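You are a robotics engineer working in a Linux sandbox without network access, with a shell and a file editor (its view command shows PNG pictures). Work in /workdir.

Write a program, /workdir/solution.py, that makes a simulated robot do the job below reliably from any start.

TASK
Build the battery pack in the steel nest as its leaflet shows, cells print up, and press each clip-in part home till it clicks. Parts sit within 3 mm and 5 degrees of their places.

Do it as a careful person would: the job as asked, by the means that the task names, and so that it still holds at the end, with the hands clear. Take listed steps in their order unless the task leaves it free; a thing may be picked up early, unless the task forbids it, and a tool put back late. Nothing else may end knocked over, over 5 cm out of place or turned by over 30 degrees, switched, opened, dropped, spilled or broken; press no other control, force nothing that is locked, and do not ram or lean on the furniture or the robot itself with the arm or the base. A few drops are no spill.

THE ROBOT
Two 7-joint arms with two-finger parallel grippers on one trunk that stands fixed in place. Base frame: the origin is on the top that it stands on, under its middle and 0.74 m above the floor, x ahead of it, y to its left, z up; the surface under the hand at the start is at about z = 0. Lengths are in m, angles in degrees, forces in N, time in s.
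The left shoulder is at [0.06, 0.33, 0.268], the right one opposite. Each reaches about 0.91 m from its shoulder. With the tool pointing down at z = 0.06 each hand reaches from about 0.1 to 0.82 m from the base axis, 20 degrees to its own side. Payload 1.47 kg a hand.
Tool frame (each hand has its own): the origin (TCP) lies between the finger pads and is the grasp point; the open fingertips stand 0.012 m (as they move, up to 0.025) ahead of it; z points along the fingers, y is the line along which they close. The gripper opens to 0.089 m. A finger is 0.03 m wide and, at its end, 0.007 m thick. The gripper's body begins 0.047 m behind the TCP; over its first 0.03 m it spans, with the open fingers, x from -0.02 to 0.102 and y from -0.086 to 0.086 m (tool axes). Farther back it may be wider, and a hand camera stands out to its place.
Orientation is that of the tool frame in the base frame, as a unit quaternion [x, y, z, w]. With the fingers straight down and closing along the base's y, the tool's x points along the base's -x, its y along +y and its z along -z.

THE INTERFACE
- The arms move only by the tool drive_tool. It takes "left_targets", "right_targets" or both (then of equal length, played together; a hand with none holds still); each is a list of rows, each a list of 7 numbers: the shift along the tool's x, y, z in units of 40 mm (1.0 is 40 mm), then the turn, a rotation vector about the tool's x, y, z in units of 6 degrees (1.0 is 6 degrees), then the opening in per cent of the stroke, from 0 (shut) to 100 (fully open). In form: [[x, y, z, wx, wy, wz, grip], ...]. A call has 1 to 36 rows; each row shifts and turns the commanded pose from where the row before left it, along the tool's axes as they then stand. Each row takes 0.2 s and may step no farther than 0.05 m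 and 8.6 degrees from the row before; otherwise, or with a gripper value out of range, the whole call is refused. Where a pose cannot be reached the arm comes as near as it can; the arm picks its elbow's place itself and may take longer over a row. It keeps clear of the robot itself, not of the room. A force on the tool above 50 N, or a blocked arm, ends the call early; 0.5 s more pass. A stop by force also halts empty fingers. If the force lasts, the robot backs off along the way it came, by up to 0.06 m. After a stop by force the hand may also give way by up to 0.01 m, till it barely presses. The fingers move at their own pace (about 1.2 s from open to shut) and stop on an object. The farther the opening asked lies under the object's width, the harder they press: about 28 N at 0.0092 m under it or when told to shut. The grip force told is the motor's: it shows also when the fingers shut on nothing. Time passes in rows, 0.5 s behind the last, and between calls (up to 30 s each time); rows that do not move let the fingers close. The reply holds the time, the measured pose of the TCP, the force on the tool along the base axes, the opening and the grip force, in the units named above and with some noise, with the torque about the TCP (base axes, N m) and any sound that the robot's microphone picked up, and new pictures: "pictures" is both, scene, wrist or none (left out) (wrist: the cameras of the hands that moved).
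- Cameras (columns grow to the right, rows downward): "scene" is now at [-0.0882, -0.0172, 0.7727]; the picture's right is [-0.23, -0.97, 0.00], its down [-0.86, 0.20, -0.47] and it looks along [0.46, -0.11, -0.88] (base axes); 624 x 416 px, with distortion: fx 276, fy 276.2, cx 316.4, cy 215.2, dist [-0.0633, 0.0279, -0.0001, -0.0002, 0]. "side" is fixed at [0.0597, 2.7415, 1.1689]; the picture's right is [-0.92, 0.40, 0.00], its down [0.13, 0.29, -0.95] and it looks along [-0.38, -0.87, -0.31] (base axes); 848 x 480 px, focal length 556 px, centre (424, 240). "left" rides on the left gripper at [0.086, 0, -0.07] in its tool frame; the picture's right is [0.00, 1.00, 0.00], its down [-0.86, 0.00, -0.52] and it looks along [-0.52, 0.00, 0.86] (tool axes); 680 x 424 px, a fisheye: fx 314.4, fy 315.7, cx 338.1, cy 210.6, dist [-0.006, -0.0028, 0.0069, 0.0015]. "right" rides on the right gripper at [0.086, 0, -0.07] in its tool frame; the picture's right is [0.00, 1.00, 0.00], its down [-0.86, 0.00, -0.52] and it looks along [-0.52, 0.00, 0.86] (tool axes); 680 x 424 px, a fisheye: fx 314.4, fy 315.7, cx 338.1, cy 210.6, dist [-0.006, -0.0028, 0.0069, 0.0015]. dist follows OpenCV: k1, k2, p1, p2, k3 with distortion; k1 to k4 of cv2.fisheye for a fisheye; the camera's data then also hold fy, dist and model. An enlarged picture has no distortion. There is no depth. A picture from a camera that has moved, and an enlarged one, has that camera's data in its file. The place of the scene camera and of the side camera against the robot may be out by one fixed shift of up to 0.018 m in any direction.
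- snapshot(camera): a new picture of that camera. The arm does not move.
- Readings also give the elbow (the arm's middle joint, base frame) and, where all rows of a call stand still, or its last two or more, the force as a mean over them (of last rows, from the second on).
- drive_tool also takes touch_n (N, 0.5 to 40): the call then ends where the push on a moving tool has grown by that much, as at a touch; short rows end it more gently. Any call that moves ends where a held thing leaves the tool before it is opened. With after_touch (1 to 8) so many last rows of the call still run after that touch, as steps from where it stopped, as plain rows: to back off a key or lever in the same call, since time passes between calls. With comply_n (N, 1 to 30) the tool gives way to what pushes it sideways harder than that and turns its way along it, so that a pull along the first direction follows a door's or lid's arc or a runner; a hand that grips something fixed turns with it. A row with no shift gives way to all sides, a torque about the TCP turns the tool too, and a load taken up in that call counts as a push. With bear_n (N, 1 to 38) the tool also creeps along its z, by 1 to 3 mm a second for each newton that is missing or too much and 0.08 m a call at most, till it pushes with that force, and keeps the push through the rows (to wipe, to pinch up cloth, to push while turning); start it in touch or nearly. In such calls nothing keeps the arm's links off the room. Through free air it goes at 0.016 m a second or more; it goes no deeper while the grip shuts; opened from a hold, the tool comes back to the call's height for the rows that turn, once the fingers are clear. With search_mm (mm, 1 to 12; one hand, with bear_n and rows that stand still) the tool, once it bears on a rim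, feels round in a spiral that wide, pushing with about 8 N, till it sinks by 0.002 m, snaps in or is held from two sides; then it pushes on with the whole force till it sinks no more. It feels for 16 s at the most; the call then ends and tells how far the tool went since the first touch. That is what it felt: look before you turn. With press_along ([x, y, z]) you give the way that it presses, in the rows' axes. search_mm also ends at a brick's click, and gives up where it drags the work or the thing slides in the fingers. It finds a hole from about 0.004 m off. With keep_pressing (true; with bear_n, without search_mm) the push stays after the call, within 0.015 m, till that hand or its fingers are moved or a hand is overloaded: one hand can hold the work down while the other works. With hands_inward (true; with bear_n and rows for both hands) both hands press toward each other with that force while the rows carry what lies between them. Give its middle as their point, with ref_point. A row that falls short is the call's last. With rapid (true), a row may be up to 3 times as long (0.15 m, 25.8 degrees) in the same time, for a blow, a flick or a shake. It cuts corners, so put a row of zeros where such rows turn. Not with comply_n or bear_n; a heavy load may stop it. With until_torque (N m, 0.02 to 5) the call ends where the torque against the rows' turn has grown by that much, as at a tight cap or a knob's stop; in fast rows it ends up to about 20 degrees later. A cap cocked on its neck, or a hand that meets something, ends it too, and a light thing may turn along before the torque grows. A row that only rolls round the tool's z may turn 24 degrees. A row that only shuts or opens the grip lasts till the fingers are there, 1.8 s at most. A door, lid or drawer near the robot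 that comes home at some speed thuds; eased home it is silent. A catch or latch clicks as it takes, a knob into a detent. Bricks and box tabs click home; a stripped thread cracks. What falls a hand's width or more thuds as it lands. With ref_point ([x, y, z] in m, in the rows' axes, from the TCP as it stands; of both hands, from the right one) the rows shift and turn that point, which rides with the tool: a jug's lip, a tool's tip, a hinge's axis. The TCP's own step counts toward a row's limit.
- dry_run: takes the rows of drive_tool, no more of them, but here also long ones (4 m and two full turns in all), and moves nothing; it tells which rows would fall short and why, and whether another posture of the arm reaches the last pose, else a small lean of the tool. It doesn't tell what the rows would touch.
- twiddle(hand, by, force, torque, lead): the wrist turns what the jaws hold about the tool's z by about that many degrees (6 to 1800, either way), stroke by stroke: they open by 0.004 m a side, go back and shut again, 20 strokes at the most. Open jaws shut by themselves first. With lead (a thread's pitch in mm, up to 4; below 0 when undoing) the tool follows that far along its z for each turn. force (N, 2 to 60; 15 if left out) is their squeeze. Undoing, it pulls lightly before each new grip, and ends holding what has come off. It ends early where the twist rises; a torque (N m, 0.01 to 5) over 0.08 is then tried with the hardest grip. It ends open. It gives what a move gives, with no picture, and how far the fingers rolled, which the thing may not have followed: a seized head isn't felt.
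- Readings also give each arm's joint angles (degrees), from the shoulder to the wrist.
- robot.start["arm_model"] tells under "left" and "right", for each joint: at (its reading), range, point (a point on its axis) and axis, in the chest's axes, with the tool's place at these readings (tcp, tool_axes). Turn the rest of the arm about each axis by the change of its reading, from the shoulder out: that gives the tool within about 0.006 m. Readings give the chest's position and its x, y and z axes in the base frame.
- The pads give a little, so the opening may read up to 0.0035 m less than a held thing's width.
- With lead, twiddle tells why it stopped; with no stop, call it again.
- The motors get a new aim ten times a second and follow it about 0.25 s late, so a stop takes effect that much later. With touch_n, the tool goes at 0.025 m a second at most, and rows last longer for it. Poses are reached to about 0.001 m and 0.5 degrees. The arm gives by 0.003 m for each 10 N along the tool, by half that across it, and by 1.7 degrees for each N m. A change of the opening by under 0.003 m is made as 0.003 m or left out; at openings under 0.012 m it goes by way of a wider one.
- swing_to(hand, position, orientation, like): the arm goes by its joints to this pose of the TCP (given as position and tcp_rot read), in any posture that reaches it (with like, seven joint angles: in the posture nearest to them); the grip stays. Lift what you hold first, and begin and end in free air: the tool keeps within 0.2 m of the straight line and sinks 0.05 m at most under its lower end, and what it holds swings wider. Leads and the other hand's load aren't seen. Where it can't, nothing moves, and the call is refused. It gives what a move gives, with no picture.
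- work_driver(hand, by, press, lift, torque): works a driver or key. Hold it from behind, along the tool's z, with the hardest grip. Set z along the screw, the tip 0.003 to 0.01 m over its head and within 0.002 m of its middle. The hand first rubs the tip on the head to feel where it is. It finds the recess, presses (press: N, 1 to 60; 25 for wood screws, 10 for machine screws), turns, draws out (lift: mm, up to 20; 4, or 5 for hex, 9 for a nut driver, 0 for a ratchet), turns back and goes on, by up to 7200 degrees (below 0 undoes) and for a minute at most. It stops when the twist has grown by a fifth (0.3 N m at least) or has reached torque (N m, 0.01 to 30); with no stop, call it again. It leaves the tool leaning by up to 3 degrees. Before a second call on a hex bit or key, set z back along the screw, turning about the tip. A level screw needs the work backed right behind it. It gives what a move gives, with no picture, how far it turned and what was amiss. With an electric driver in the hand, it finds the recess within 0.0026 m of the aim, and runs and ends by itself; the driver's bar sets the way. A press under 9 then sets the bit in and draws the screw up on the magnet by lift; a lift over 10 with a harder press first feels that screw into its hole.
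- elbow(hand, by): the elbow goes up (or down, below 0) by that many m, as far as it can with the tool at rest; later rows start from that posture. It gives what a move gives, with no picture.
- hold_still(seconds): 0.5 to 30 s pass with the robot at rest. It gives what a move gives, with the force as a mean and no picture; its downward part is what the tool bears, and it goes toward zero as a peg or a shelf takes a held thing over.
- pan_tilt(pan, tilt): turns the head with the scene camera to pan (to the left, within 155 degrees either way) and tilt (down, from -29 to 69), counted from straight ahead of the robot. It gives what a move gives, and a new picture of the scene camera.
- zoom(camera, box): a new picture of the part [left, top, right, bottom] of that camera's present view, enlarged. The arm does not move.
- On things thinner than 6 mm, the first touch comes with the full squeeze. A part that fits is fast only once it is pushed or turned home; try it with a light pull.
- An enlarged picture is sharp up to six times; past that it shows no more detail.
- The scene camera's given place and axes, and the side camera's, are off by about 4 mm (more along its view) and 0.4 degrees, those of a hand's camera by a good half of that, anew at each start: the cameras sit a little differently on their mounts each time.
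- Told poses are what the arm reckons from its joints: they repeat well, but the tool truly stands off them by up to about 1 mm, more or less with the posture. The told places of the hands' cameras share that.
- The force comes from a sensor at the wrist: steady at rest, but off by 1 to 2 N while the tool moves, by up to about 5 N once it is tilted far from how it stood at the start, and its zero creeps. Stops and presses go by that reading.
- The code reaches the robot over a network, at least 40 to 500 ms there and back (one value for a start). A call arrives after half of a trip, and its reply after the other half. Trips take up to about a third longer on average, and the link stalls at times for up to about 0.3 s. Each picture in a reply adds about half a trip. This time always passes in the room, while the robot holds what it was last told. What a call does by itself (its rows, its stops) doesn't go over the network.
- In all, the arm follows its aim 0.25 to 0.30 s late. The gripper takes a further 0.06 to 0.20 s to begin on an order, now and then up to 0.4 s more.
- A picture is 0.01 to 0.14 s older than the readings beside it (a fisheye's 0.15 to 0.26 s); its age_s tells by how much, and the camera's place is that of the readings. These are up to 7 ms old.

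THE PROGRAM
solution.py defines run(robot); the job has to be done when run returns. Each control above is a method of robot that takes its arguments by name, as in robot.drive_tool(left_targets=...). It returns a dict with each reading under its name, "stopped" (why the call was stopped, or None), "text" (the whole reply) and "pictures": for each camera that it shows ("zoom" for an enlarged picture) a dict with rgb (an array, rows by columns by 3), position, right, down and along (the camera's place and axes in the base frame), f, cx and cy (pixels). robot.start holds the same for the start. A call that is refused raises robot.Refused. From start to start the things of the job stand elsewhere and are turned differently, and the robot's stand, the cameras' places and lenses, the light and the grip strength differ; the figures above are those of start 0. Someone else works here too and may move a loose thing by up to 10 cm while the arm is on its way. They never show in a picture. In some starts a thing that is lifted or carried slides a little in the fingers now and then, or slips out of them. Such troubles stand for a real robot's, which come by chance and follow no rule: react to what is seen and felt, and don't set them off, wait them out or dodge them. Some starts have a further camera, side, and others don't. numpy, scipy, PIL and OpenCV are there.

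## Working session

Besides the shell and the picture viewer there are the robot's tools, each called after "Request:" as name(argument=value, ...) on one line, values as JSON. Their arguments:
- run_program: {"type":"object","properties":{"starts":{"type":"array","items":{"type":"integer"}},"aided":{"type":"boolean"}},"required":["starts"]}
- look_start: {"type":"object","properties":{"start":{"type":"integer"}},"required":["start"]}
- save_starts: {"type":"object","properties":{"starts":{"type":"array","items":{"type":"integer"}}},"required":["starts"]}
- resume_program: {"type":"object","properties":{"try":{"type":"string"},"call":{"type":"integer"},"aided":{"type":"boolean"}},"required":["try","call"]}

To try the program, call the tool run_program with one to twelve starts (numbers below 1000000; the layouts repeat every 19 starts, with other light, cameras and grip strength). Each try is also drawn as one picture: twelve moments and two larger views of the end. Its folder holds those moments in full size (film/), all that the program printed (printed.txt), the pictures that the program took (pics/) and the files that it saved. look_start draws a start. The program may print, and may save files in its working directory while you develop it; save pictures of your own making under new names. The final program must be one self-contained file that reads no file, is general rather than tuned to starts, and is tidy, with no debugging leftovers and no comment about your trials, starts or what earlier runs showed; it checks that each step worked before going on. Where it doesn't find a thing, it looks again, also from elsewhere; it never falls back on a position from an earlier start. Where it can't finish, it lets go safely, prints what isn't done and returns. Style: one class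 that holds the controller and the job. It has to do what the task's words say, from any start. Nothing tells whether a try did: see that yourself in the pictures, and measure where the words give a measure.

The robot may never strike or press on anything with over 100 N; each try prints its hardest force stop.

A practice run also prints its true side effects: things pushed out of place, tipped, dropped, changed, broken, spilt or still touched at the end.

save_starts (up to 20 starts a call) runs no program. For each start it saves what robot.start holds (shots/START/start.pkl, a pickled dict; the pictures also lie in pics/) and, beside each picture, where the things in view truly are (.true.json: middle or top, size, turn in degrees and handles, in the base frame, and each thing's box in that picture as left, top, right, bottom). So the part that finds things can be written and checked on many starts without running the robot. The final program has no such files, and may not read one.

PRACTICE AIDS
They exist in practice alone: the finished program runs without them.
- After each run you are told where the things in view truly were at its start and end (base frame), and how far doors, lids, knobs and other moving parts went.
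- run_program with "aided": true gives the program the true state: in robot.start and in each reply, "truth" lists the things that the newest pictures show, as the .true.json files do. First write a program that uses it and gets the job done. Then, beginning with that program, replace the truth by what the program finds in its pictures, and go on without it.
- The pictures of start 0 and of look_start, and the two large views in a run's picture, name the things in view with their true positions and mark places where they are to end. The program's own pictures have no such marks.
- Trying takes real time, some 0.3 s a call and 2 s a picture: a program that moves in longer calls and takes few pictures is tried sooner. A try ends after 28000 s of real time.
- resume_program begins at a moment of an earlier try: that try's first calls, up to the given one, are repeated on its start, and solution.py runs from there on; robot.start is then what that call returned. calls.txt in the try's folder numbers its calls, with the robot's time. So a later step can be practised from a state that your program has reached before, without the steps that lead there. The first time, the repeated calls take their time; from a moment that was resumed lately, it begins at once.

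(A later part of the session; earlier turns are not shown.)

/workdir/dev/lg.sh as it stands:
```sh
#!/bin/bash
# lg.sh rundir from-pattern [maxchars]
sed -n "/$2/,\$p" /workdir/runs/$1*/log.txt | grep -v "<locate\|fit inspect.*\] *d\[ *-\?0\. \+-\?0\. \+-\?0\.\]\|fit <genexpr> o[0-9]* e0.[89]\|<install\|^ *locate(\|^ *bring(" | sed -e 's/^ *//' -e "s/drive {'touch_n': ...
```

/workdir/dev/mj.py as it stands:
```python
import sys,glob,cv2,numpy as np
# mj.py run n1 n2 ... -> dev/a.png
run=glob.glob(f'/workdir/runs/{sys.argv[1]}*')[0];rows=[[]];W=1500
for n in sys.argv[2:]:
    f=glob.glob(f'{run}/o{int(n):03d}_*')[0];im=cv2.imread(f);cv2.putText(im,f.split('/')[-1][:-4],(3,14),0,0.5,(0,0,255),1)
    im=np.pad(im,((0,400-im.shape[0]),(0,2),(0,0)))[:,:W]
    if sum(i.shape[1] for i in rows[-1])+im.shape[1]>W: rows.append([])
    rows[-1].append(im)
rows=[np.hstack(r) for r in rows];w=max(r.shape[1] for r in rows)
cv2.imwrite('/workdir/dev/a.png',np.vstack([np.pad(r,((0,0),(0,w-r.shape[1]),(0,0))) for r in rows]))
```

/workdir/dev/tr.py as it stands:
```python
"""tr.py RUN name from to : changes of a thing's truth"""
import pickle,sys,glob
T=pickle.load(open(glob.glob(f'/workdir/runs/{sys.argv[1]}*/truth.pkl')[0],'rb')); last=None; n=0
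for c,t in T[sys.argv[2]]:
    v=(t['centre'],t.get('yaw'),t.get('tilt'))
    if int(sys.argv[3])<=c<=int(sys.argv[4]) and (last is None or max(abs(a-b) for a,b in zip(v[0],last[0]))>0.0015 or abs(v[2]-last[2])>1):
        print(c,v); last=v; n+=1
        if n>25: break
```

```bash
cd /workdir/dev; ./lg.sh 042_start107 "install(terminal cap" 9000
```

```text
install(terminal cap) @1580 t3558
identify o188 e0.93 c1.00 ev0.93 st2 [275.8 225.6 -2.4]r[-16.6 -7.3 -47.1] mk-0.0
best_plan(terminal cap) -> right SEAT cost7.3 w18.1 lean26/35 tip[0. 9.1 9.9]
pick(terminal cap) @1589 t3581
#1590 drive {} p[493.1 -366.7 100.3] F[0.6 0.4 -0.6] gap25.2 g0 
fit pick o189 e0.92 c1.00 ev0.84 st1 [276.6 225.7 -1.9]r[-16.2 -7.5 -47.1] d[0.1 -0.9 1.2]
#1598 t2.5 p[501.1 -353.6 32.4] F[0.3 0.4 -0.2] gap25.2 g0 
#1600 drive {} p[501.6 -353.5 33.8] F[0.3 0.3 -0.4] gap18.0 g16 
<measure_load -> True [13.1 -0.1 25.8]r[107.4 -107. -33.6]
fit sight o191 e0.89 c0.82 ev1.62 st1 [-1.1 -0.1 16.4]r[-0.1 -0.1 0.4] d[-0.1 1.1 1.4]
<measure_load -> True [13.1 -0.1 25.7]r[107.7 -106.7 -33.7]
#1611 t2.5 p[275.2 -135.2 106.5] F[0.4 0.4 -0.7] gap18.0 g17 
#1612 t4 p[275.1 -135.3 91.9] F[0.5 0.4 0.6] gap18.0 g17 TOUCH 
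feel(right) -> 1.97
=== DISPLACE (12, 6, -8) with terminal cap
best_plan(chassis) -> right SEAT cost0.1 w53.9 lean0/0 tip[0. 0. 1.8]
pick(chassis) @1614 t3639
fit pick o193 e0.92 c0.98 ev1.47 st1 [-0.9 1.3 15.8]r[0. 0.1 0.4] d[1.3 0.9 0.8]
#1622 t2.5 p[271.1 -79.6 46.2] F[0.3 0.3 -0.7] gap60.4 g0 
#1624 drive {} p[270.6 -79.8 45.3] F[0.3 0.4 -0.7] gap54.1 g16 
<measure_load -> True [-0.2 -0. 22.9]r[-0.2 179.7 0.1]
#1629 t3.0 p[275.4 -92.5 50.4] F[0.4 0.4 -3.3] gap54.1 g17 TOUCH 
feel(right) -> 5.11
=== DISPLACED
inspect(terminal cap) @1631 t3674
fit nest o195 e0.61 c0.53 ev0.32 st0 [0. 0. 0.]r[-0. -0. 0.]
fit inspect o196 e0.12 c0.20 ev-0.27 st9 [51.6 -1.3 57.7]r[-0.6 1.9 0.3]
<inspect -> None LOST
spot(terminal cap) -> True [67.6 -0.2 57.3]r[7.4 4. -7.3]
identify o197 e0.87 c0.85 ev0.91 st5 [67.5 -2.6 60.7]r[0.2 -0.5 172.7] mk-0.0
reseat_pack() @1652 t3702
follow_nest() @1652 t3702
fit measure_nest o198 e0.74 c0.53 ev0.65 st2 [-0.8 0.9 -0.]r[0. -0. 0.1] d[0.9 0.8 -0.]
<follow_nest -> None [0. 0. 0.]r[0. 0. 0.]
inspect(chassis) @1664 t3722
fit nest o199 e0.66 c0.56 ev0.58 st1 [-0. -0. 0.]r[-0. 0. 0.]
fit inspect o200 e0.30 c0.49 ev0.00 st5 [0.7 3.5 18.1]r[4.5 -1.1 -3.2]
<inspect -> None LOST
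spot(chassis) -> True [11.8 7.1 20.]r[1.3 0.4 -8.2]
identify o201 e0.67 c0.76 ev0.89 st4 [13. 8.3 21.3]r[10.8 -1.2 -7.8] mk-0.0
install(chassis) @1684 t3769
identify o202 e0.66 c0.73 ev0.97 st1 [12.5 7. 21.7]r[10.3 -1.2 -7.7] mk-0.0
identify o203 e0.73 c0.73 ev1.19 st8 [10.5 6.2 20.5]r[-0.2 -0.3 171.7] mk-0.0
best_plan(chassis) -> right SEAT cost0.8 w53.9 lean0/0 tip[0. 0. 1.8]
pick(chassis) @1696 t3797
#1697 drive {} p[248.9 -109.3 211.] F[0.2 0.5 -0.7] gap60.4 g0 
fit pick o204 e0.76 c0.68 ev1.14 st1 [12.3 5.9 20.7]r[-0.1 -0.1 171.8] d[-0.3 -1.9 0.4]
#1704 t2.5 p[275.5 -92.4 49.8] F[0.1 0.4 -0.5] gap60.4 g0 
#1706 drive {} p[275.5 -92.3 49.9] F[0.1 0.2 -0.2] gap54.1 g17 
fit <genexpr> o205 e0.77 c0.71 ev0.89 st0 [11.8 5.4 87.2]r[-0.2 -0.3 171.7] d[-0. -0. 0.3]
<measure_load -> True [-0. 0. 22.5]r[180. -0.2 0.1]
fit sight o206 e0.86 c1.00 ev0.74 st0 [-1.4 0.6 15.7]r[0. 0. 0.2] d[0.6 1.4 0.7]
fit <genexpr> o207 e0.77 c0.68 ev0.88 st0 [0.1 54.4 51.1]r[-0.1 0.4 -0.] d[-0.1 0. -0.]
<measure_load -> True [-0. 0.1 22.5]r[179.9 -0.2 0.2]
#1718 t2.5 p[270.5 -78. 59.4] F[0.2 0.2 -3.2] gap54.1 g17 
#1719 t4 p[270.2 -78.3 45.5] F[0.3 0.7 -3.2] gap54.1 g16 TOUCH 
feel(right) -> 1.38
follow_nest() @1721 t3876
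fit measure_nest o208 e0.60 c0.45 ev0.83 st3 [-0.9 0.6 -0.1]r[0. -0. 0.1] d[0.6 0.9 -0.1]
<follow_nest -> None [0. 0. 0.]r[0. 0. 0.]
inspect(chassis) @1734 t3895
fit inspect o209 e0.80 c0.70 ev1.31 st3 [-0.4 -0.4 15.5]r[0.1 -0. -0.1]
<inspect -> None [-0.4 -0.4 0.5]r[0.1 -0. -0.1] off0.8,0.6
<reseat_pack -> True
identify o210 e0.33 c0.00 ev0.05 st1 [39. -1.6 54.6]r[-6.1 18.6 177.] mk-0.0
identify o211 e0.35 c0.00 ev0.07 st6 [46.6 22.5 55.4]r[-7.7 -9.1 -90.6] mk-0.0
spot(terminal cap) -> True [-58.5 1.8 51.4]r[-0.1 -4. 0.2]
identify o212 e0.85 c0.79 ev0.97 st4 [-57.6 1. 55.9]r[-0.6 0.1 0.4] mk-0.0
best_plan(terminal cap) -> right SEAT cost0.6 w18.1 lean0/0 tip[0. -0. 4.8]
pick(terminal cap) @1766 t3943
#1767 drive {} p[288.6 -56.1 149.2] F[0.2 0.6 -0.8] gap25.2 g0 
fit pick o213 e0.91 c0.93 ev0.79 st0 [-57.4 -0.1 56.]r[-0. 0. 0.3] d[-1.2 -0.2 0.2]
#1774 t2.5 p[269.8 -23.6 90.9] F[0.2 0.4 -0.8] gap25.2 g0 
#1776 drive {} p[270.1 -23.1 91.1] F[0.1 0.3 -0.7] gap18.0 g17 
fit <genexpr> o214 e0.79 c0.82 ev0.53 st1 [-57.1 0.3 87.1]r[0.7 0.2 0.5] d[0.1 -0.1 0.9]
<measure_load -> True [0.3 0.1 27.8]r[-126.6 -126.3 1.]
fit sight o215 e0.81 c0.79 ev1.22 st0 [-1.4 -0.3 15.6]r[0. -0. -0.] d[-0.3 1.4 0.6]
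fit <genexpr> o216 e0.78 c0.84 ev0.52 st0 [55.9 0.8 71.4]r[0.4 -0.1 -0.3] d[0.4 -0. 0.4]
<measure_load -> True [1.3 0.3 26.7]r[-125.9 -125.9 2.1]
#1787 t2.5 p[269.4 -134.4 105.] F[-0.1 0.2 -0.8] gap18.0 g17 
#1788 t4 p[269.2 -134.4 89.] F[0.1 0.2 -0.5] gap18.0 g16 TOUCH 
feel(right) -> 1.73
inspect(terminal cap) @1790 t3990
fit inspect o217 e0.76 c0.95 ev0.74 st4 [55.1 -2.5 53.2]r[0.6 -1.5 0.5]
<inspect -> None [-0.9 -2.5 -0.8]r[0.6 -1.5 0.5] off2.9,-0.4
identify o218 e0.83 c0.95 ev0.92 st10 [55.1 -1.8 52.6]r[-0.9 0.2 -179.6] mk-0.0
reseat_pack() @1807 t4014
follow_nest() @1807 t4014
fit measure_nest o219 e0.80 c0.81 ev0.78 st3 [-0.4 0.7 0.]r[-0. 0. 0.1] d[0.7 0.4 0.]
<follow_nest -> None [0. 0. 0.]r[0. 0. 0.]
inspect(chassis) @1819 t4029
fit inspect o220 e0.82 c0.76 ev1.16 st0 [-0.4 -0.3 15.7]r[0.2 -0.1 -0.1]
<inspect -> None [-0.4 -0.3 0.7]r[0.2 -0.1 -0.1] off0.7,1.0
<reseat_pack -> True
identify o221 e0.83 c0.95 ev0.92 st8 [54.9 -1.8 52.8]r[-0.9 0.1 -179.6] mk-0.0
press(terminal cap) @1835 t4052
#1839 t3.0 p[270.5 -136.3 96.3] F[-0.2 0.2 0.2] gap0.0 g23 TOUCH 
feel(right) -> 2.82
#1840 drive {} p[270.6 -136.1 96.1] F[0.4 0.6 2.9] gap0.0 g22 
#1841 drive {} p[270.7 -136.1 95.9] F[-1.1 -1.1 8.1] gap0.0 g22 
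#1842 drive {} p[271. -136.2 95.7] F[-2.6 -3.2 13.5] gap0.0 g22 
#1843 drive {} p[271.2 -136.2 95.6] F[-2.5 -3.4 17.2] gap0.0 g22 
#1844 drive {} p[271.3 -136.1 95.5] F[-2. -6. 21.7] gap0.0 g22 
#1845 drive {} p[271.3 -136.2 95.4] F[-1.7 -2.9 24.1] gap0.0 g22 
#1846 drive {} p[271.3 -136.2 95.3] F[-1.3 -2.5 27.5] gap0.0 g21 
#1847 drive {} p[271.3 -136.1 95.3] F[-0.9 -4.6 32.1] gap0.0 g22 
#1848 drive {} p[271.2 -136.1 95.2] F[-0.3 -4.2 35.8] gap0.0 g22 
#1849 drive {} p[271.3 -136.1 95.2] F[-2.1 -3.3 40.] gap0.0 g22 
#1850 drive {} p[271.2 -136.2 95.2] F[-1.8 -3.1 43.7] gap0.0 g22 
#1851 drive {} p[271.1 -136.2 95.2] F[-0.4 -1.8 44.8] gap0.0 g22 
#1852 drive {} p[271.2 -136.2 95.2] F[-1.3 -2.8 47.3] gap0.0 g22 
inspect(terminal cap) @1854 t4111
fit inspect o222 e0.65 c0.95 ev0.63 st1 [55.6 -1.4 53.3]r[0.2 -1.2 0.7]
<inspect -> None [-0.4 -1.4 -0.7]r[0.2 -1.2 0.7] off1.8,-0.5
reseat_pack() @1863 t4123
follow_nest() @1863 t4123
fit measure_nest o223 e0.77 c0.81 ev0.66 st3 [-1.3 1. -0.]r[0. -0. 0.2] d[1. 1.3 -0.]
<follow_nest -> None [-1.3 1. 0.]r[0. 0. 0.2]
inspect(chassis) @1875 t4140
fit inspect o224 e0.81 c0.78 ev1.26 st1 [-0.4 0.5 15.]r[0.2 0. 0.1]
<inspect -> None [-0.4 0.5 0.]r[0.2 0. 0.1] off0.8,0.1
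<reseat_pack -> True
park(right) -> True
```

```bash
cd /workdir/dev; for s in 100 101 102 103 104 105 106 107; do echo "== $s"; grep -E "DISPLACE |reseat_pack|^install|<locate -> False" ../runs/042_start$s/log.txt | sed -e 's/^ *//' -e 's/ t[0-9]*$//' -e 's/install(\([a-z ]*\))/\1/' -e 's/reseat_pack/RS/' -e 's/=== DISPLACE/**/'| tr '\n' ';' | cut -c1-1500; echo; done
```

```text
== 100
chassis @82;protection board @123;cell @185;spacer pad @226;RS() @267;<RS -> True;RS() @347;<RS -> True;cell @375;RS() @422;<RS -> True;tab bridge @483;** (0, 4, 0) with tab bridge;RS() @550;<RS -> True;terminal block @650;fuse @717;RS() @813;<RS -> True;cover @903;RS() @961;<RS -> True;** (-4.5, 0, 0) with cover;terminal cap @1039;RS() @1101;<RS -> True;

== 101
chassis @76;protection board @118;cell @183;** (1, -5, 0) with cell;RS() @249;<RS -> True;spacer pad @327;RS() @379;<RS -> True;cell @441;tab bridge @507;<locate -> False None;RS() @1380;<RS -> True;terminal block @2323;fuse @2392;cover @2501;** (1, -5, 0) with cover;RS() @2567;<locate -> False None;<RS -> False;RS() @3481;<RS -> True;terminal cap @3644;RS() @3717;<RS -> True;

== 102
chassis @52;protection board @161;cell @225;spacer pad @281;cell @337;tab bridge @380;RS() @475;<RS -> True;** far with tab bridge;RS() @667;<RS -> True;terminal block @766;RS() @875;<RS -> True;fuse @955;cover @1090;terminal cap @1152;** (12, 6, -8) with terminal cap;RS() @1223;<RS -> True;RS() @1325;<RS -> True;

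== 103
chassis @77;protection board @120;cell @181;spacer pad @234;** (0, 4, 0) with spacer pad;RS() @300;<RS -> True;cell @379;RS() @442;<RS -> True;tab bridge @503;terminal block @565;RS() @618;<RS -> True;** (-4.5, 0, 0) with terminal block;RS() @710;<RS -> True;fuse @845;cover @980;terminal cap @1043;RS() @1106;<RS -> True;

== 104
chassis @94;protection board @136;cell @200;spacer pad @241;** (0, 0, 5) with spacer pad;RS() @479;<RS -> True;cell @556;tab bridge @598;terminal block @712;fuse @787;cover @934;terminal cap @995;** (0, 4, 0) with terminal cap;RS() @1107;<RS -> True;

== 105
chassis @65;protection board @156;cell @217;** (1, -5, 0) with cell;RS() @298;<RS -> True;spacer pad @376;cell @417;tab bridge @467;RS() @625;<RS -> True;terminal block @707;** (-4.5, 0, 0) with terminal block;RS() @826;<RS -> True;fuse @972;cover @1104;terminal cap @1165;RS() @1235;<RS -> True;

== 106
chassis @53;protection board @94;cell @155;** far with cell;RS() @315;<RS -> True;spacer pad @404;cell @445;tab bridge @487;terminal block @562;fuse @622;cover @754;** (0, 4, 0) with cover;RS() @834;<locate -> False None;<RS -> False;RS() @1623;<RS -> True;terminal cap @1705;RS() @1767;<RS -> True;

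== 107
chassis @83;protection board @125;cell @189;spacer pad @245;cell @286;tab bridge @377;** (-4.5, 0, 0) with tab bridge;<locate -> False None;RS() @929;<RS -> True;terminal block @1134;fuse @1236;RS() @1414;<RS -> True;cover @1519;terminal cap @1580;** (12, 6, -8) with terminal cap;RS() @1652;<RS -> True;RS() @1807;<RS -> True;RS() @1863;<RS -> True;
```

```bash
cd /workdir/dev; ./lg.sh 042_start101 "^install(tab bridge" 30000 | sed -n '1,/^install(terminal block/p' | grep -v "^#.*t2.5\|gap[0-9.]* g0 $" | cut -c1-150 | head -120
```

```text
install(tab bridge) @507 t1830
identify o064 e0.63 c0.96 ev0.51 st1 [274.1 -83.7 6.]r[-12.2 -89.1 -12.1] mk-0.0
identify o065 e0.64 c0.95 ev0.55 st2 [273.8 -83.2 6.4]r[-12.2 -89.2 -12.3] mk-1.0
identify o066 e0.48 c0.98 ev0.28 st2 [250.1 -76. 6.1]r[114. -15.2 125.6] mk-0.0
spot(tab bridge) -> False [102.8 -80.2 15.1]r[-68. -67.1 70.8]
identify o067 e0.22 c0.75 ev-0.14 st1 [72.2 -64.8 15.3]r[80.8 -80.8 61.3] mk-0.0
identify o068 e0.20 c0.97 ev-0.17 st20 [77.5 -80.6 5.1]r[-70.8 -70.8 -68.6] mk-1.0
identify o069 e0.16 c0.97 ev-0.21 st1 [135.2 -76. 18.3]r[-85.2 -88.9 -57.2] mk-0.0
identify o070 e0.18 c0.90 ev-0.20 st2 [169.3 -78.8 13.6]r[-92.6 -74.6 -51.3] mk-0.6
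identify o071 e0.31 c0.85 ev0.01 st2 [254.1 36.9 20.6]r[95. 1.8 -2.3] mk-0.0
identify o072 e0.35 c0.84 ev0.09 st7 [263.8 27.1 24.5]r[0.2 -139. 0.2] mk-0.0
identify o073 e0.29 c0.97 ev-0.01 st3 [235.4 -109.3 15.9]r[56.2 -113.5 -51.1] mk-0.0
identify o074 e0.30 c0.96 ev-0.00 st2 [242.5 -112.3 4.9]r[12.4 -80.3 54.3] mk-0.0
identify o075 e0.65 c0.98 ev0.57 st2 [250.9 -76.8 5.]r[110.3 -14.9 127.] mk-0.0
identify o076 e0.59 c0.98 ev0.50 st6 [250.7 -76.3 5.9]r[110.8 -14.9 126.2] mk-0.0
identify o077 e0.77 c0.99 ev0.80 st6 [250.8 -77. 6.3]r[119.7 -16.1 118.3] mk-0.0
identify o078 e0.78 c1.00 ev0.82 st7 [250.7 -77. 6.2]r[119.7 -16. 118.2] mk-0.0
#602 dry: "row 1: the arm would meet the robot's body; short by 0.034 m and 33.0 "
#603 dry: "row 1: the arm would meet the robot's body; short by 0.028 m and 33.0 "
best_plan(tab bridge) -> right rough cost16.9 w24.0 lean40/40 tip[5.3 3.3 11.6]
pick(tab bridge) @606 t2068
#607 dry: "row 25: the arm would meet the robot's body; short by 0.036 m and 0.0 "
#608 dry: "row 2: the arm would meet the robot's body; short by 0.028 m and 3.0 d"
#611 dry: "row 23: the arm would meet the robot's body; short by 0.036 m and 0.0 "
#614 dry: "row 9: the arm would meet the robot's body; short by 0.036 m and 0.0 d"
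travel(right) -> False
<pick -> False
follow_nest() @614 t2077
fit measure_nest o079 e0.82 c0.99 ev1.14 st1 [-0.1 0. 0.2]r[0. -0. 0.1] d[0. 0.1 0.2]
<follow_nest -> None [0. 0. 0.]r[0. 0. 0.]
identify o080 e0.57 c0.94 ev0.42 st1 [250.5 -77.2 5.]r[112.9 -15.2 125.2] mk-0.0
identify o081 e0.79 c0.97 ev0.77 st1 [250.9 -76.8 6.4]r[119.7 -16.2 118.2] mk-0.0
identify o082 e0.79 c0.97 ev0.78 st1 [250.8 -76.7 6.3]r[119.8 -16.3 118.2] mk-0.0
identify o083 e0.79 c1.00 ev0.81 st6 [250.7 -76.9 6.3]r[119.7 -16. 118.3] mk-0.0
#650 dry: "row 1: the arm would meet the robot's body; short by 0.045 m and 36.0 "
#651 dry: "row 1: the arm would meet the robot's body; short by 0.033 m and 36.0 "
#654 dry: "row 1: the arm would meet the robot's body; short by 0.001 m and 5.0 d"
best_plan(tab bridge) -> right SEAT cost22.3 w28.0 lean35/55 tip[-2.2 0. 24.8]
pick(tab bridge) @657 t2175
fit pick o084 e0.09 c0.11 ev-0.33 st0 [252.1 -77. 4.9]r[118.8 -16.5 118.8] d[-0.1 -1.4 -0.3]
<pick -> False
follow_nest() @662 t2275
#665 drive {} p[132.9 -417.5 102.2] F[1.5 -1.5 -0.1] gap88.7 g0 stopped in row 3 (right hand): the arm was blocked (arm near the robot's body); the co
travel(right) -> False
fit measure_nest o085 e0.79 c0.99 ev1.05 st3 [0.5 -0.8 0.2]r[0. -0. 0.1] d[-0.8 -0.5 0.2]
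<follow_nest -> None [0. 0. 0.]r[0. 0. 0.]
identify o086 e0.76 c1.00 ev0.73 st6 [250.9 -76.8 6.1]r[119.6 -15.9 118.3] mk-0.0
identify o087 e0.77 c1.00 ev0.75 st1 [250.7 -76.9 6.1]r[119.9 -16. 118.] mk-0.0
identify o088 e0.76 c0.99 ev0.72 st2 [250.8 -77.2 6.2]r[119.7 -16.2 118.1] mk-0.0
identify o089 e0.61 c0.95 ev0.50 st4 [274. -84. 6.]r[-12.4 -89.1 -12.1] mk-0.0
spot(tab bridge) -> False [273. -83.4 12.]r[-18.6 -83.6 -5.5]
identify o090 e0.62 c0.96 ev0.59 st3 [273.6 -77.8 14.4]r[-8.4 -91.1 -14.7] mk-0.0
identify o091 e0.50 c0.98 ev0.30 st4 [250.5 -75.8 6.8]r[112.9 -15.6 127.2] mk-0.0
identify o092 e0.32 c0.76 ev0.04 st4 [269.2 99.7 14.3]r[6.1 -106.6 -1.8] mk-0.0
identify o093 e0.24 c0.78 ev-0.11 st5 [247.3 96.3 20.3]r[-146.6 -0.7 -87.2] mk-0.0
identify o094 e0.32 c0.81 ev0.03 st2 [243.5 26.9 12.8]r[142.7 0.2 109.5] mk-0.0
identify o095 e0.29 c0.80 ev-0.01 st11 [257.2 26.3 12.6]r[-150.4 -0.1 -98.4] mk-0.0
identify o096 e0.32 c0.98 ev0.02 st2 [233. -107.4 12.4]r[51.1 -97.3 -66.5] mk-0.0
identify o097 e0.31 c0.99 ev0.02 st2 [232.9 -106.6 12.7]r[53.5 -96.2 -64.4] mk-0.0
identify o098 e0.40 c0.82 ev0.16 st5 [72. 6.6 27.8]r[-149.8 0.2 -99.3] mk-0.0
identify o099 e0.38 c0.84 ev0.14 st4 [69.8 9.2 40.4]r[163.4 0.2 75.2] mk-0.0
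identify o100 e0.37 c0.84 ev0.10 st3 [94.6 1.8 16.7]r[0.2 -66.9 0.] mk-1.0
identify o101 e0.43 c0.72 ev0.19 st6 [66.6 1.6 29.]r[145.1 0.1 106.5] mk-0.7
identify o102 e0.27 c0.96 ev-0.04 st2 [181.2 -100.1 1.3]r[55.8 -72.2 103.] mk-0.0
identify o103 e0.24 c0.95 ev-0.09 st3 [180.2 -99.5 0.3]r[76.9 -68.1 90.2] mk-0.0
survey([tab bridge]) @791 t2726
spot(tab bridge) -> False [190.4 105.8 23.1]r[174.3 0.9 37.1]
<survey -> [tab bridge]
identify o104 e0.36 c0.90 ev0.11 st5 [174.8 106.6 25.2]r[146.3 0.3 104.1] mk-0.0
identify o105 e0.31 c0.90 ev0.01 st1 [188.1 104.8 4.9]r[0.2 -53. 0.1] mk-1.0
identify o106 e0.39 c0.88 ev0.16 st5 [244.3 27.3 12.]r[-124.2 0.1 -130.] mk-0.1
identify o107 e0.34 c0.85 ev0.06 st6 [244.2 27.4 11.9]r[-124.3 0.3 -129.7] mk-0.0
identify o108 e0.31 c1.00 ev0.02 st2 [-13.3 43.8 40.4]r[123.6 -123.7 8.7] mk-0.0
identify o109 e0.37 c0.91 ev0.12 st5 [-14.8 43.6 42.3]r[117. -117.3 18.9] mk-0.0
identify o110 e0.19 c0.97 ev-0.18 st4 [-253.9 -74.1 18.1]r[-59. -95.8 -70.2] mk-0.6
identify o111 e0.21 c0.81 ev-0.13 st5 [-267.3 -76.2 18.6]r[-73.8 -106.6 -64.1] mk-0.0
identify o112 e0.23 c1.00 ev-0.06 st2 [-58.3 151.2 10.7]r[-74.8 -71.2 -65.6] mk-0.0
identify o113 e0.32 c0.71 ev0.03 st4 [-59. 148.2 22.4]r[-127.6 -121.6 33.5] mk1.0
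identify o114 e0.41 c0.84 ev0.17 st2 [-282.8 236.5 2.]r[-69. -69.2 -69.7] mk-0.0
identify o115 e0.42 c0.84 ev0.19 st8 [-293.1 238.4 3.1]r[-71.3 -71.4 -68.1] mk-0.0
identify o116 e0.34 c0.75 ev0.07 st7 [-52.2 35.9 29.6]r[63.4 -90.3 -33.1] mk-0.0
identify o117 e0.24 c0.94 ev-0.12 st2 [-78.8 57.1 36.1]r[93.4 -82.8 52.3] mk-0.0
identify o118 e0.33 c0.79 ev0.04 st1 [-129.7 126.6 53.8]r[-54. -53.9 -78.8] mk1.0
identify o119 e0.26 c0.84 ev-0.07 st3 [-128.8 127.7 54.2]r[-53. -48.8 -76.9] mk1.0
survey([tab bridge]) @916 t2988
spot(tab bridge) -> False [-80.8 16.4 37.7]r[-9.3 133.2 -111.4]
<survey -> [tab bridge]
identify o120 e0.41 c0.82 ev0.14 st2 [-73.3 -6.3 28.9]r[0.3 -121.1 -2.] mk-0.0
identify o121 e0.44 c0.91 ev0.21 st5 [-73.6 3.8 26.3]r[-0.2 -102.1 0.3] mk-0.0
identify o122 e0.28 c0.98 ev-0.02 st2 [-58.8 -25.2 31.1]r[66. -57.4 65.2] mk-0.0
identify o123 e0.27 c0.91 ev-0.05 st1 [-57.3 -51.8 27.8]r[-76.9 -76.5 -61.8] mk-0.0
identify o124 e0.33 c0.88 ev0.05 st1 [247.2 27.5 14.1]r[141.3 0.2 111.1] mk-0.0
identify o125 e0.34 c0.90 ev0.08 st3 [247.4 26.3 13.8]r[-140.9 0. -111.] mk-0.0
identify o126 e0.27 c0.94 ev-0.05 st4 [144.8 187.6 19.6]r[-117.3 17.6 -119.7] mk-0.0
identify o127 e0.27 c0.93 ev-0.06 st4 [158.8 203. 23.8]r[84.4 -83.6 58.2] mk-0.0
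identify o128 e0.32 c1.00 ev0.03 st4 [-327.8 236.8 1.]r[-74.3 -73.7 -65.7] mk-0.0
identify o129 e0.40 c0.96 ev0.18 st4 [-350.4 236.7 2.6]r[-77.6 -77.7 -63.4] mk-0.0
identify o130 e0.42 c0.81 ev0.23 st6 [-50.8 40.1 37.7]r[-118.7 -118.7 -16.6] mk-0.0
identify o131 e0.27 c0.86 ev-0.05 st4 [-56. 39.5 40.2]r[-121.5 -119.8 -23.4] mk-0.1
identify o132 e0.19 c0.52 ev-0.21 st1 [-14.9 213.6 14.2]r[-77.3 65.5 -77.] mk-0.0
identify o133 e0.30 c0.78 ev-0.00 st2 [9.2 219.4 7.6]r[74.8 -77.8 68.8] mk-0.9
identify o134 e0.27 c0.94 ev-0.05 st1 [19.5 216.5 4.3]r[57.5 -56.9 75.8] mk-0.0
identify o135 e0.24 c0.55 ev-0.13 st26 [37.9 213.1 25.5]r[127.5 -125.2 6.2] mk-0.0
identify o136 e0.23 c0.46 ev-0.10 st2 [-275.3 218.1 20.1]r[99.3 -68.9 49.2] mk-0.0
identify o137 e0.14 c0.83 ev-0.27 st3 [-259.2 194. 10.7]r[-78.1 -79.3 -62.6] mk-0.0
identify o138 e0.38 c1.00 ev0.12 st2 [-301.9 237.6 9.8]r[-77.3 -82. -66.1] mk-0.0
identify o139 e0.40 c0.99 ev0.16 st1 [-302.9 239.1 -0.3]r[-64.1 -64.2 -72.4] mk-0.0
survey([tab bridge]) @1064 t3283
spot(tab bridge) -> False [136.9 106.1 23.4]r[174.4 2.4 16.5]
<survey -> [tab bridge]
identify o140 e0.35 c0.95 ev0.08 st2 [125. 100.2 21.9]r[5.3 -167.3 -7.9] mk-0.0
identify o141 e0.31 c0.92 ev0.01 st3 [132. 103.8 5.2]r[0.3 -48.5 -0.] mk-1.0
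identify o142 e0.57 c0.75 ev0.52 st8 [-54.5 -22. 50.1]r[121.2 117.4 -35.] mk-0.0
identify o143 e0.38 c0.89 ev0.13 st2 [-72.8 -8.3 31.]r[0. -100.7 0.] mk-0.0
identify o144 e0.42 c0.87 ev0.20 st9 [-71.7 -6.7 28.9]r[8.4 -98.2 -9.4] mk-0.0
identify o145 e0.44 c0.85 ev0.25 st21 [-80.6 4.3 44.2]r[-1. 179.6 -2.1] mk-0.8
identify o146 e0.37 c0.65 ev0.12 st2 [61.9 21.8 29.4]r[-70.7 -91.1 -66.2] mk-0.0
identify o147 e0.29 c0.77 ev-0.02 st6 [56.8 25.2 35.4]r[-95.3 -95.1 -61.8] mk-0.0
identify o148 e0.27 c0.88 ev-0.04 st2 [179.5 -99.4 -0.4]r[70.1 -36.1 83.5] mk-0.0
identify o149 e0.23 c0.88 ev-0.13 st4 [159.3 -111.4 1.3]r[69.9 -41.6 122.] mk-0.0
```

```bash
cd /workdir/dev; ./lg.sh 042_start100 "^install(spacer pad" 30000 | sed -n '1,/^install(tab bridge/p' | grep -v "^#.*t2.5.*g[0-9]* $\|gap[0-9.]* g0 $" | cut -c1-170 | head -100; grep -n "above\|50 N\|force" ../runs/042_start100/log.txt | head
```

```text
install(spacer pad) @226 t553
identify o028 e0.79 c0.97 ev0.50 st1 [-63.2 134.3 1.]r[-0.2 -6.8 -177.] mk-0.0
best_plan(spacer pad) -> right SEAT cost2.3 w36.0 lean4/0 tip[0. 0. 1.5]
pick(spacer pad) @234 t566
fit pick o029 e0.80 c0.98 ev0.45 st3 [-63.5 133.7 -0.1]r[-0.4 -6.6 -176.9] d[-0.6 0.2 -1.6]
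#242 t2.5 p[406. -217.3 33.8] F[0.6 -0.3 0.1] gap43.3 g0 TOUCH 
feel(right) -> 5.04
<pick -> False
follow_nest() @246 t584
fit measure_nest o030 e0.84 c0.99 ev1.15 st2 [0. -0.4 0.2]r[0. 0. 0.] d[-0.4 -0. 0.2]
<follow_nest -> None [0. 0. 0.]r[0. 0. 0.]
identify o031 e0.81 c0.97 ev0.56 st2 [-62.6 129.3 0.5]r[-0.3 0. -176.9] mk-0.0
reseat_pack() @267 t616
follow_nest() @267 t616
fit measure_nest o032 e0.81 c0.98 ev1.12 st2 [0. -0.3 0.2]r[0. -0. 0.] d[-0.3 -0. 0.2]
<follow_nest -> None [0. 0. 0.]r[0. 0. 0.]
inspect(chassis) @279 t635
fit inspect o033 e0.84 c0.84 ev2.74 st1 [0.2 -0.2 15.6]r[-0. 0.2 -0.]
<inspect -> None [0.2 -0.2 0.6]r[-0. 0.2 -0.] off0.4,0.9
<reseat_pack -> True
identify o034 e0.83 c0.98 ev0.57 st1 [-62.8 129.1 4.3]r[179.7 4.9 -0.4] mk-0.0
best_plan(spacer pad) -> right SEAT cost1.8 w36.0 lean0/0 tip[0. 0. 0.5]
pick(spacer pad) @295 t656
fit pick o035 e0.94 c1.00 ev0.57 st1 [-62.5 129.4 0.5]r[-0. -0.2 3.] d[0.3 -0.3 0.5]
#304 t2.5 p[399.6 -218.1 31.9] F[0.4 -0.8 0.5] gap43.3 g0 TOUCH 
feel(right) -> 2.88
#306 drive {} p[399.3 -217.9 33.] F[-1.7 -0.7 4.1] gap31.6 g7 
<measure_load -> True [0.4 -0. 25.7]r[0.2 179.8 -0.]
#311 drive {} p[269.7 -252.4 87.3] F[0.5 -0.2 -0.3] gap28.4 g0 stopped in row 14 (right hand): the held thing left the tool; the commanded pose is now the measured one 
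fit sight o037 e0.78 c0.76 ev1.01 st0 [0.6 -0.2 15.8]r[-0. 0. 0.] d[-0.2 -0.6 0.8]
fit <genexpr> o038 e0.58 c0.75 ev0.20 st4 [-28.3 0.4 55.7]r[-0.1 -1.7 -0.1] d[0.4 0.9 1.3]
<measure_load -> False [7.3 0.4 24.1]r[0.1 177.9 -0.2]
<bring -> False
put_away() @320 t703
<bring -> False
follow_nest() @321 t705
fit measure_nest o039 e0.81 c0.99 ev1.15 st1 [-0.2 0.1 -0.]r[0. 0. 0.] d[0.1 0.2 -0.]
<follow_nest -> None [0. 0. 0.]r[0. 0. 0.]
spot(spacer pad) -> True [-30. 0.5 49.3]r[-0.7 -176.5 16.7]
identify o040 e0.93 c0.99 ev0.48 st0 [-28.3 -0. 34.5]r[0.2 -0.3 179.5] mk-0.0
reseat_pack() @347 t752
follow_nest() @347 t752
fit measure_nest o041 e0.85 c0.99 ev1.09 st2 [0.1 -0.6 0.1]r[0. 0. 0.] d[-0.6 -0.1 0.1]
<follow_nest -> None [0. 0. 0.]r[0. 0. 0.]
inspect(chassis) @359 t768
fit inspect o042 e0.85 c0.89 ev2.53 st1 [0.1 -0.1 15.6]r[-0.1 0.1 -0.]
<inspect -> None [0.1 -0.1 0.6]r[-0.1 0.1 -0.] off0.2,0.7
<reseat_pack -> True
identify o043 e0.95 c1.00 ev0.50 st0 [-28.4 0.2 34.2]r[0.2 0.2 -0.5] mk-0.0
install(cell) @375 t792
identify o044 e0.89 c0.90 ev0.84 st1 [176.5 -95.9 -0.8]r[6.7 6.4 -78.5] mk1.0
#385 dry: "row 1: the arm would meet the robot's body; short by 0.047 m and 81.0 "
#386 dry: 'row 1: joint 2, 4 at its end (1 is at the shoulder); short by 0.034 m '
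best_plan(cell) -> right SEAT cost2.9 w35.9 lean2/10 tip[5.5 0. 3.4]
pick(cell) @386 t812
#387 dry: 'row 27: joint 2, 4 at its end (1 is at the shoulder); short by 0.024 m'
#388 dry: 'row 1: joint 2, 4 at its end (1 is at the shoulder); short by 0.037 m '
#391 dry: 'row 20: joint 2, 4 at its end (1 is at the shoulder); short by 0.024 m'
#394 dry: "row 7: the arm would meet the robot's body; short by 0.012 m and 0.0 d"
travel(right) -> False
<pick -> False
follow_nest() @394 t821
#396 dry: 'row 16: joint 6, 7 at its end (1 is at the shoulder); short by 0.026 m'
#400 dry: 'row 16: joint 6, 7 at its end (1 is at the shoulder); short by 0.026 m'
fit measure_nest o045 e0.79 c0.99 ev1.10 st2 [0.1 -0.3 0.2]r[0. 0. 0.1] d[-0.3 -0.1 0.2]
<follow_nest -> None [0. 0. 0.]r[0. 0. 0.]
identify o046 e0.90 c0.91 ev0.84 st1 [176.4 -95.9 -1.1]r[6.7 6.5 -78.5] mk1.0
reseat_pack() @422 t861
follow_nest() @422 t861
fit measure_nest o047 e0.82 c0.99 ev1.10 st2 [-0. 0.1 -0.]r[0. 0. 0.] d[0.1 0. -0.]
<follow_nest -> None [0. 0. 0.]r[0. 0. 0.]
inspect(chassis) @434 t882
fit inspect o048 e0.81 c0.90 ev2.54 st1 [0.1 -0.1 15.6]r[-0.1 0.2 -0.1]
<inspect -> None [0.1 -0.1 0.6]r[-0.1 0.2 -0.1] off0.3,0.9
<reseat_pack -> True
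identify o049 e0.89 c0.91 ev0.84 st1 [176.5 -95.9 -1.]r[6.6 6.5 -78.5] mk1.0
best_plan(cell) -> right SEAT cost3.1 w35.9 lean22/30 tip[7.9 0. 8.8]
pick(cell) @450 t906
fit pick o050 e0.87 c0.91 ev0.61 st2 [176.9 -96.8 -0.8]r[7.2 6. -78.5] d[-0.9 -0.4 0.6]
#460 drive {} p[172.3 -456.6 35.2] F[0.5 -0.6 0.6] gap36.0 g17 
<measure_load -> True [11.2 0.1 26.7]r[-0.1 -150.1 0.3]
fit sight o052 e0.69 c0.85 ev1.14 st1 [0.5 0.2 15.9]r[-0. 0.1 0.] d[0.2 -0.5 0.9]
<measure_load -> True [11.2 0. 26.8]r[0.4 -150.3 0.1]
#472 t4 p[270.7 -249.2 74.2] F[0.9 -1. 1.6] gap36.0 g16 TOUCH 
feel(right) -> 1.25
inspect(cell) @474 t949
fit inspect o054 e0.90 c0.71 ev0.81 st2 [-28.8 0.4 38.5]r[-0.2 0.5 -0.1]
<inspect -> None [-0.8 0.4 1.7]r[-0.2 0.5 -0.1] off1.0,2.0
install(tab bridge) @483 t960
520:  #1027 drive {} p[ 274.3 -277.9   83.3] F[1.3 0.2 4.6] gap48.0 g0 stopped in row 4 (right hand): the force on the tool passed its limit at 65 N (the readings are from after the stop); the commanded pose is now the measured one ['heard: snap']
```

```bash
cd /workdir/dev; python mj.py 042_start101 64 75 77 84 88 89; python tr.py 042_start101 "tab bridge" 0 2400 | head -20; ./lg.sh 042_start101 "^install(tab bridge" 300000 | sed -n '1,/^install(terminal block/p' | grep -v "^#.*t2.5\|gap[0-9.]* g0 $\|identify o[0-9]* e0.[0-4]\|survey" | cut -c1-150 | tail -n +48 | head -90
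```

```text
1 ([0.14, -0.392, 0.013], 168.0, 90)
2281 ([0.14, -0.391, 0.043], -2.0, 90)
2285 ([0.407, -0.281, 0.077], -165.0, 14)
2286 ([0.22, -0.153, 0.074], -90.0, 1)
2291 ([0.221, -0.153, 0.075], -90.0, 4)
2293 ([0.22, -0.152, 0.044], -90.0, 4)
2294 ([0.22, -0.151, 0.044], -89.0, 0)
2310 ([0.221, -0.151, 0.044], -90.0, 2)
2311 ([0.221, -0.151, 0.043], -90.0, 4)
2312 ([0.221, -0.151, 0.043], -90.0, 2)
2314 ([0.221, -0.151, 0.043], -90.0, 0)
identify o142 e0.57 c0.75 ev0.52 st8 [-54.5 -22. 50.1]r[121.2 117.4 -35.] mk-0.0
#1268 dry: "row 22: the arm would meet the robot's body; short by 0.161 m and 4.0 "
#1269 dry: 'row 1: joint 4 at its end (1 is at the shoulder); short by 0.379 m and'
#1272 dry: "row 23: the arm would meet the robot's body; short by 0.151 m and 4.0 "
#1283 dry: "row 10: the arm would meet the robot's body; short by 0.233 m and 2.0 "
#1285 dry: "row 4: the arm would meet the robot's body; short by 0.237 m and 8.0 d"
#1287 swing {} p[74.1 -111.4 234.9] F[1.7 0.5 -0.3] gap88.7 g0 stopped (right hand): the arm was blocked; the commanded pose is now the measured one 
travel(right) -> False
#1292 dry: "row 2: the arm would meet the robot's body; short by 0.232 m and 9.0 d"
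#1294 dry: "row 2: the arm would meet the robot's body; short by 0.239 m and 3.0 d"
spot(tab bridge) -> True [-98.7 148.4 61.6]r[84.2 -87. 44.]
identify o178 e0.55 c0.90 ev0.51 st1 [-90.8 152.2 37.6]r[117.1 -120. 4.9] mk-0.0
reseat_pack() @1380 t3941
follow_nest() @1380 t3941
fit measure_nest o180 e0.82 c0.98 ev1.03 st3 [0.6 -0.5 0.4]r[0. 0. 0.] d[-0.5 -0.6 0.4]
<follow_nest -> None [0. 0. 0.]r[0. 0. 0.]
inspect(chassis) @1392 t3959
fit inspect o181 e0.80 c0.80 ev2.46 st3 [0.2 0.2 15.5]r[-0.2 0.1 -0.1]
<inspect -> None [0.2 0.2 0.5]r[-0.2 0.1 -0.1] off0.5,0.7
<reseat_pack -> True
spot(tab bridge) -> False [-36.4 40.6 41.2]r[127.6 -126.2 5.5]
spot(tab bridge) -> False [-30.8 -40.7 46.7]r[-126.1 -124.2 -14.8]
identify o226 e0.50 c0.72 ev0.28 st9 [66. 6. 27.4]r[142. 2.3 108.6] mk-0.0
#1771 dry: "row 23: the arm would meet the robot's body; short by 0.058 m and 5.0 "
#1772 dry: "row 1: the arm would meet the robot's body; short by 0.305 m and 150.0"
#1776 ELBOW [83.2 -34. 253.1] j[-84.4 -91. 100.4 135. 41.1 103.9 106.5]
park(right) -> True
fit calibrate o242 e0.78 c0.99 ev0.57 st2 [-845.3 -55.5 324.2]r[-173.9 -46.2 0.1] d[-0. -0. 0.]
#1822 dry: 'row 20: joint 4 at its end (1 is at the shoulder); short by 0.036 m an'
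#1823 dry: "row 1: the arm would meet the robot's body; short by 0.391 m and 74.0 "
#1826 dry: "row 17: the arm would meet the robot's body; short by 0.032 m and 7.0 "
#1828 swing_to REFUSED it found no way there; nothing moved
travel(left) -> False
#1833 dry: "row 26: the arm would meet the robot's body; short by 0.017 m and 8.0 "
#1834 dry: "row 1: the arm would meet the robot's body; short by 0.023 m and 18.0 "
#1837 dry: "row 26: the arm would meet the robot's body; short by 0.029 m and 12.0"
#1844 dry: 'row 18: joint 6, 7 at its end (1 is at the shoulder); short by 0.004 m'
spot(tab bridge) -> False [-387.2 -5.6 9.6]r[-89. 0.2 -0.2]
#2037 dry: 'row 11: the arm would meet the other arm; short by 0.009 m and 1.0 deg'
#2038 dry: "row 1: the arm would meet the robot's body; short by 0.404 m and 54.0 "
#2041 dry: 'row 11: the arm would meet the other arm; short by 0.026 m and 4.0 deg'
#2044 dry: 'row 8: the arm would meet the other arm; short by 0.026 m and 0.0 degr'
travel(left) -> False
#2045 dry: 'row 9: the arm would meet the other arm; short by 0.031 m and 1.0 degr'
#2046 dry: 'row 1: the arm would meet the other arm; short by 0.506 m and 23.0 deg'
#2049 dry: 'row 9: the arm would meet the other arm; short by 0.032 m and 1.0 degr'
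#2052 dry: 'row 9: the arm would meet the other arm; short by 0.018 m and 0.0 degr'
travel(left) -> False
park(left) -> True
#2056 dry: 'row 18: joint 2, 7 at its end (1 is at the shoulder); short by 0.011 m'
#2060 dry: 'row 19: joint 2, 7 at its end (1 is at the shoulder); short by 0.012 m'
#2062 ELBOW [131.8 -618.1 243.9] j[97.4 -102.5 -39.8 146.2 -72. 141.7 -175.7]
#2063 dry: 'row 1: joint 2, 7 at its end (1 is at the shoulder); short by 0.022 m '
travel(right) -> False
#2064 dry: "row 25: the arm would meet the robot's body; short by 0.01 m and 7.0 d"
#2065 dry: 'row 1: joint 2, 7 at its end (1 is at the shoulder); short by 0.413 m '
#2067 ELBOW [131.1 -618. 243.1] j[97.3 -102.7 -39.9 146.4 -72.1 141.6 -175.7]
#2068 dry: "row 25: the arm would meet the robot's body; short by 0.009 m and 6.0 "
#2069 ELBOW [131.1 -618. 243.1] j[97.3 -102.7 -39.9 146.3 -72.1 141.6 -175.7]
#2070 ELBOW [270.1 -120.1 249.1] j[-127.7 -101. 45.4 136.9 62. 127.5 4.7]
#2080 dry: 'row 17: joint 2, 7 at its end (1 is at the shoulder); short by 0.0 m a'
#2084 dry: 'row 17: joint 2, 7 at its end (1 is at the shoulder); short by 0.005 m'
#2086 ELBOW [131.2 -618. 246.] j[97.2 -102. -40.1 146.2 -71.6 141.3 -175.3]
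#2087 dry: 'row 1: joint 2, 7 at its end (1 is at the shoulder); short by 0.021 m '
travel(right) -> False
#2088 dry: 'row 1: joint 2, 7 at its end (1 is at the shoulder); short by 0.019 m '
#2089 dry: "row 1: the arm would meet the robot's body; short by 0.407 m and 55.0 "
#2091 ELBOW [130.1 -618. 247.] j[97.1 -102. -40.1 146.1 -71.7 141.3 -175.4]
#2092 dry: "row 1: the arm would meet the robot's body; short by 0.024 m and 3.0 d"
#2093 ELBOW [130.1 -618. 247.] j[97.1 -102. -40.1 146.1 -71.7 141.3 -175.4]
#2094 ELBOW [142. -614. 233.8] j[99.9 -104.6 -37.4 154.3 -77.7 144.1 118.2]
#2095 dry: 'row 13: joint 2, 7 at its end (1 is at the shoulder); short by 0.024 m'
travel(right) -> False
#2096 dry: "row 25: the arm would meet the robot's body; short by 0.009 m and 3.0 "
#2097 dry: 'row 1: joint 2 at its end (1 is at the shoulder); short by 0.386 m and'
#2099 ELBOW [130. -618.1 245.] j[97.3 -102.5 -38.3 154.5 -77.1 140.9 117.5]
#2100 dry: "row 25: the arm would meet the robot's body; short by 0.007 m and 2.0 "
#2101 ELBOW [130. -618.1 245.] j[97.3 -102.5 -38.3 154.5 -77.1 140.9 117.5]
#2102 ELBOW [270.4 -119.8 249.] j[-127.6 -100.9 45.4 136.8 61.9 127.5 4.7]
spot(tab bridge) -> False [6.9 -81.4 16.8]r[75.6 69.9 70.9]
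identify o291 e0.63 c0.91 ev0.59 st5 [273.7 -77.8 14.2]r[-8.5 -91.2 -14.5] mk-0.0
identify o292 e0.50 c0.96 ev0.31 st6 [250.7 -75.9 6.5]r[112.6 -15. 126.8] mk-0.0
identify o293 e0.64 c0.98 ev0.55 st2 [250.6 -76.7 5.3]r[111.2 -15. 125.9] mk-0.0
identify o294 e0.67 c0.98 ev0.65 st1 [250.9 -76.6 5.3]r[111. -14.7 126.1] mk-0.4
#2265 dry: "row 1: the arm would meet the robot's body; short by 0.005 m and 7.0 d"
#2266 dry: "row 1: the arm would meet the robot's body; short by 0.008 m and 16.0 "
best_plan(tab bridge) -> right SEAT cost21.1 w28.0 lean38/45 tip[-4.5 0. 24.2]
pick(tab bridge) @2269 t5748
fit pick o295 e0.55 c1.00 ev0.41 st1 [251.3 -76.9 5.4]r[111.1 -15.1 125.5] d[-0.2 -0.4 0.4]
feel(right) -> 3.91
```

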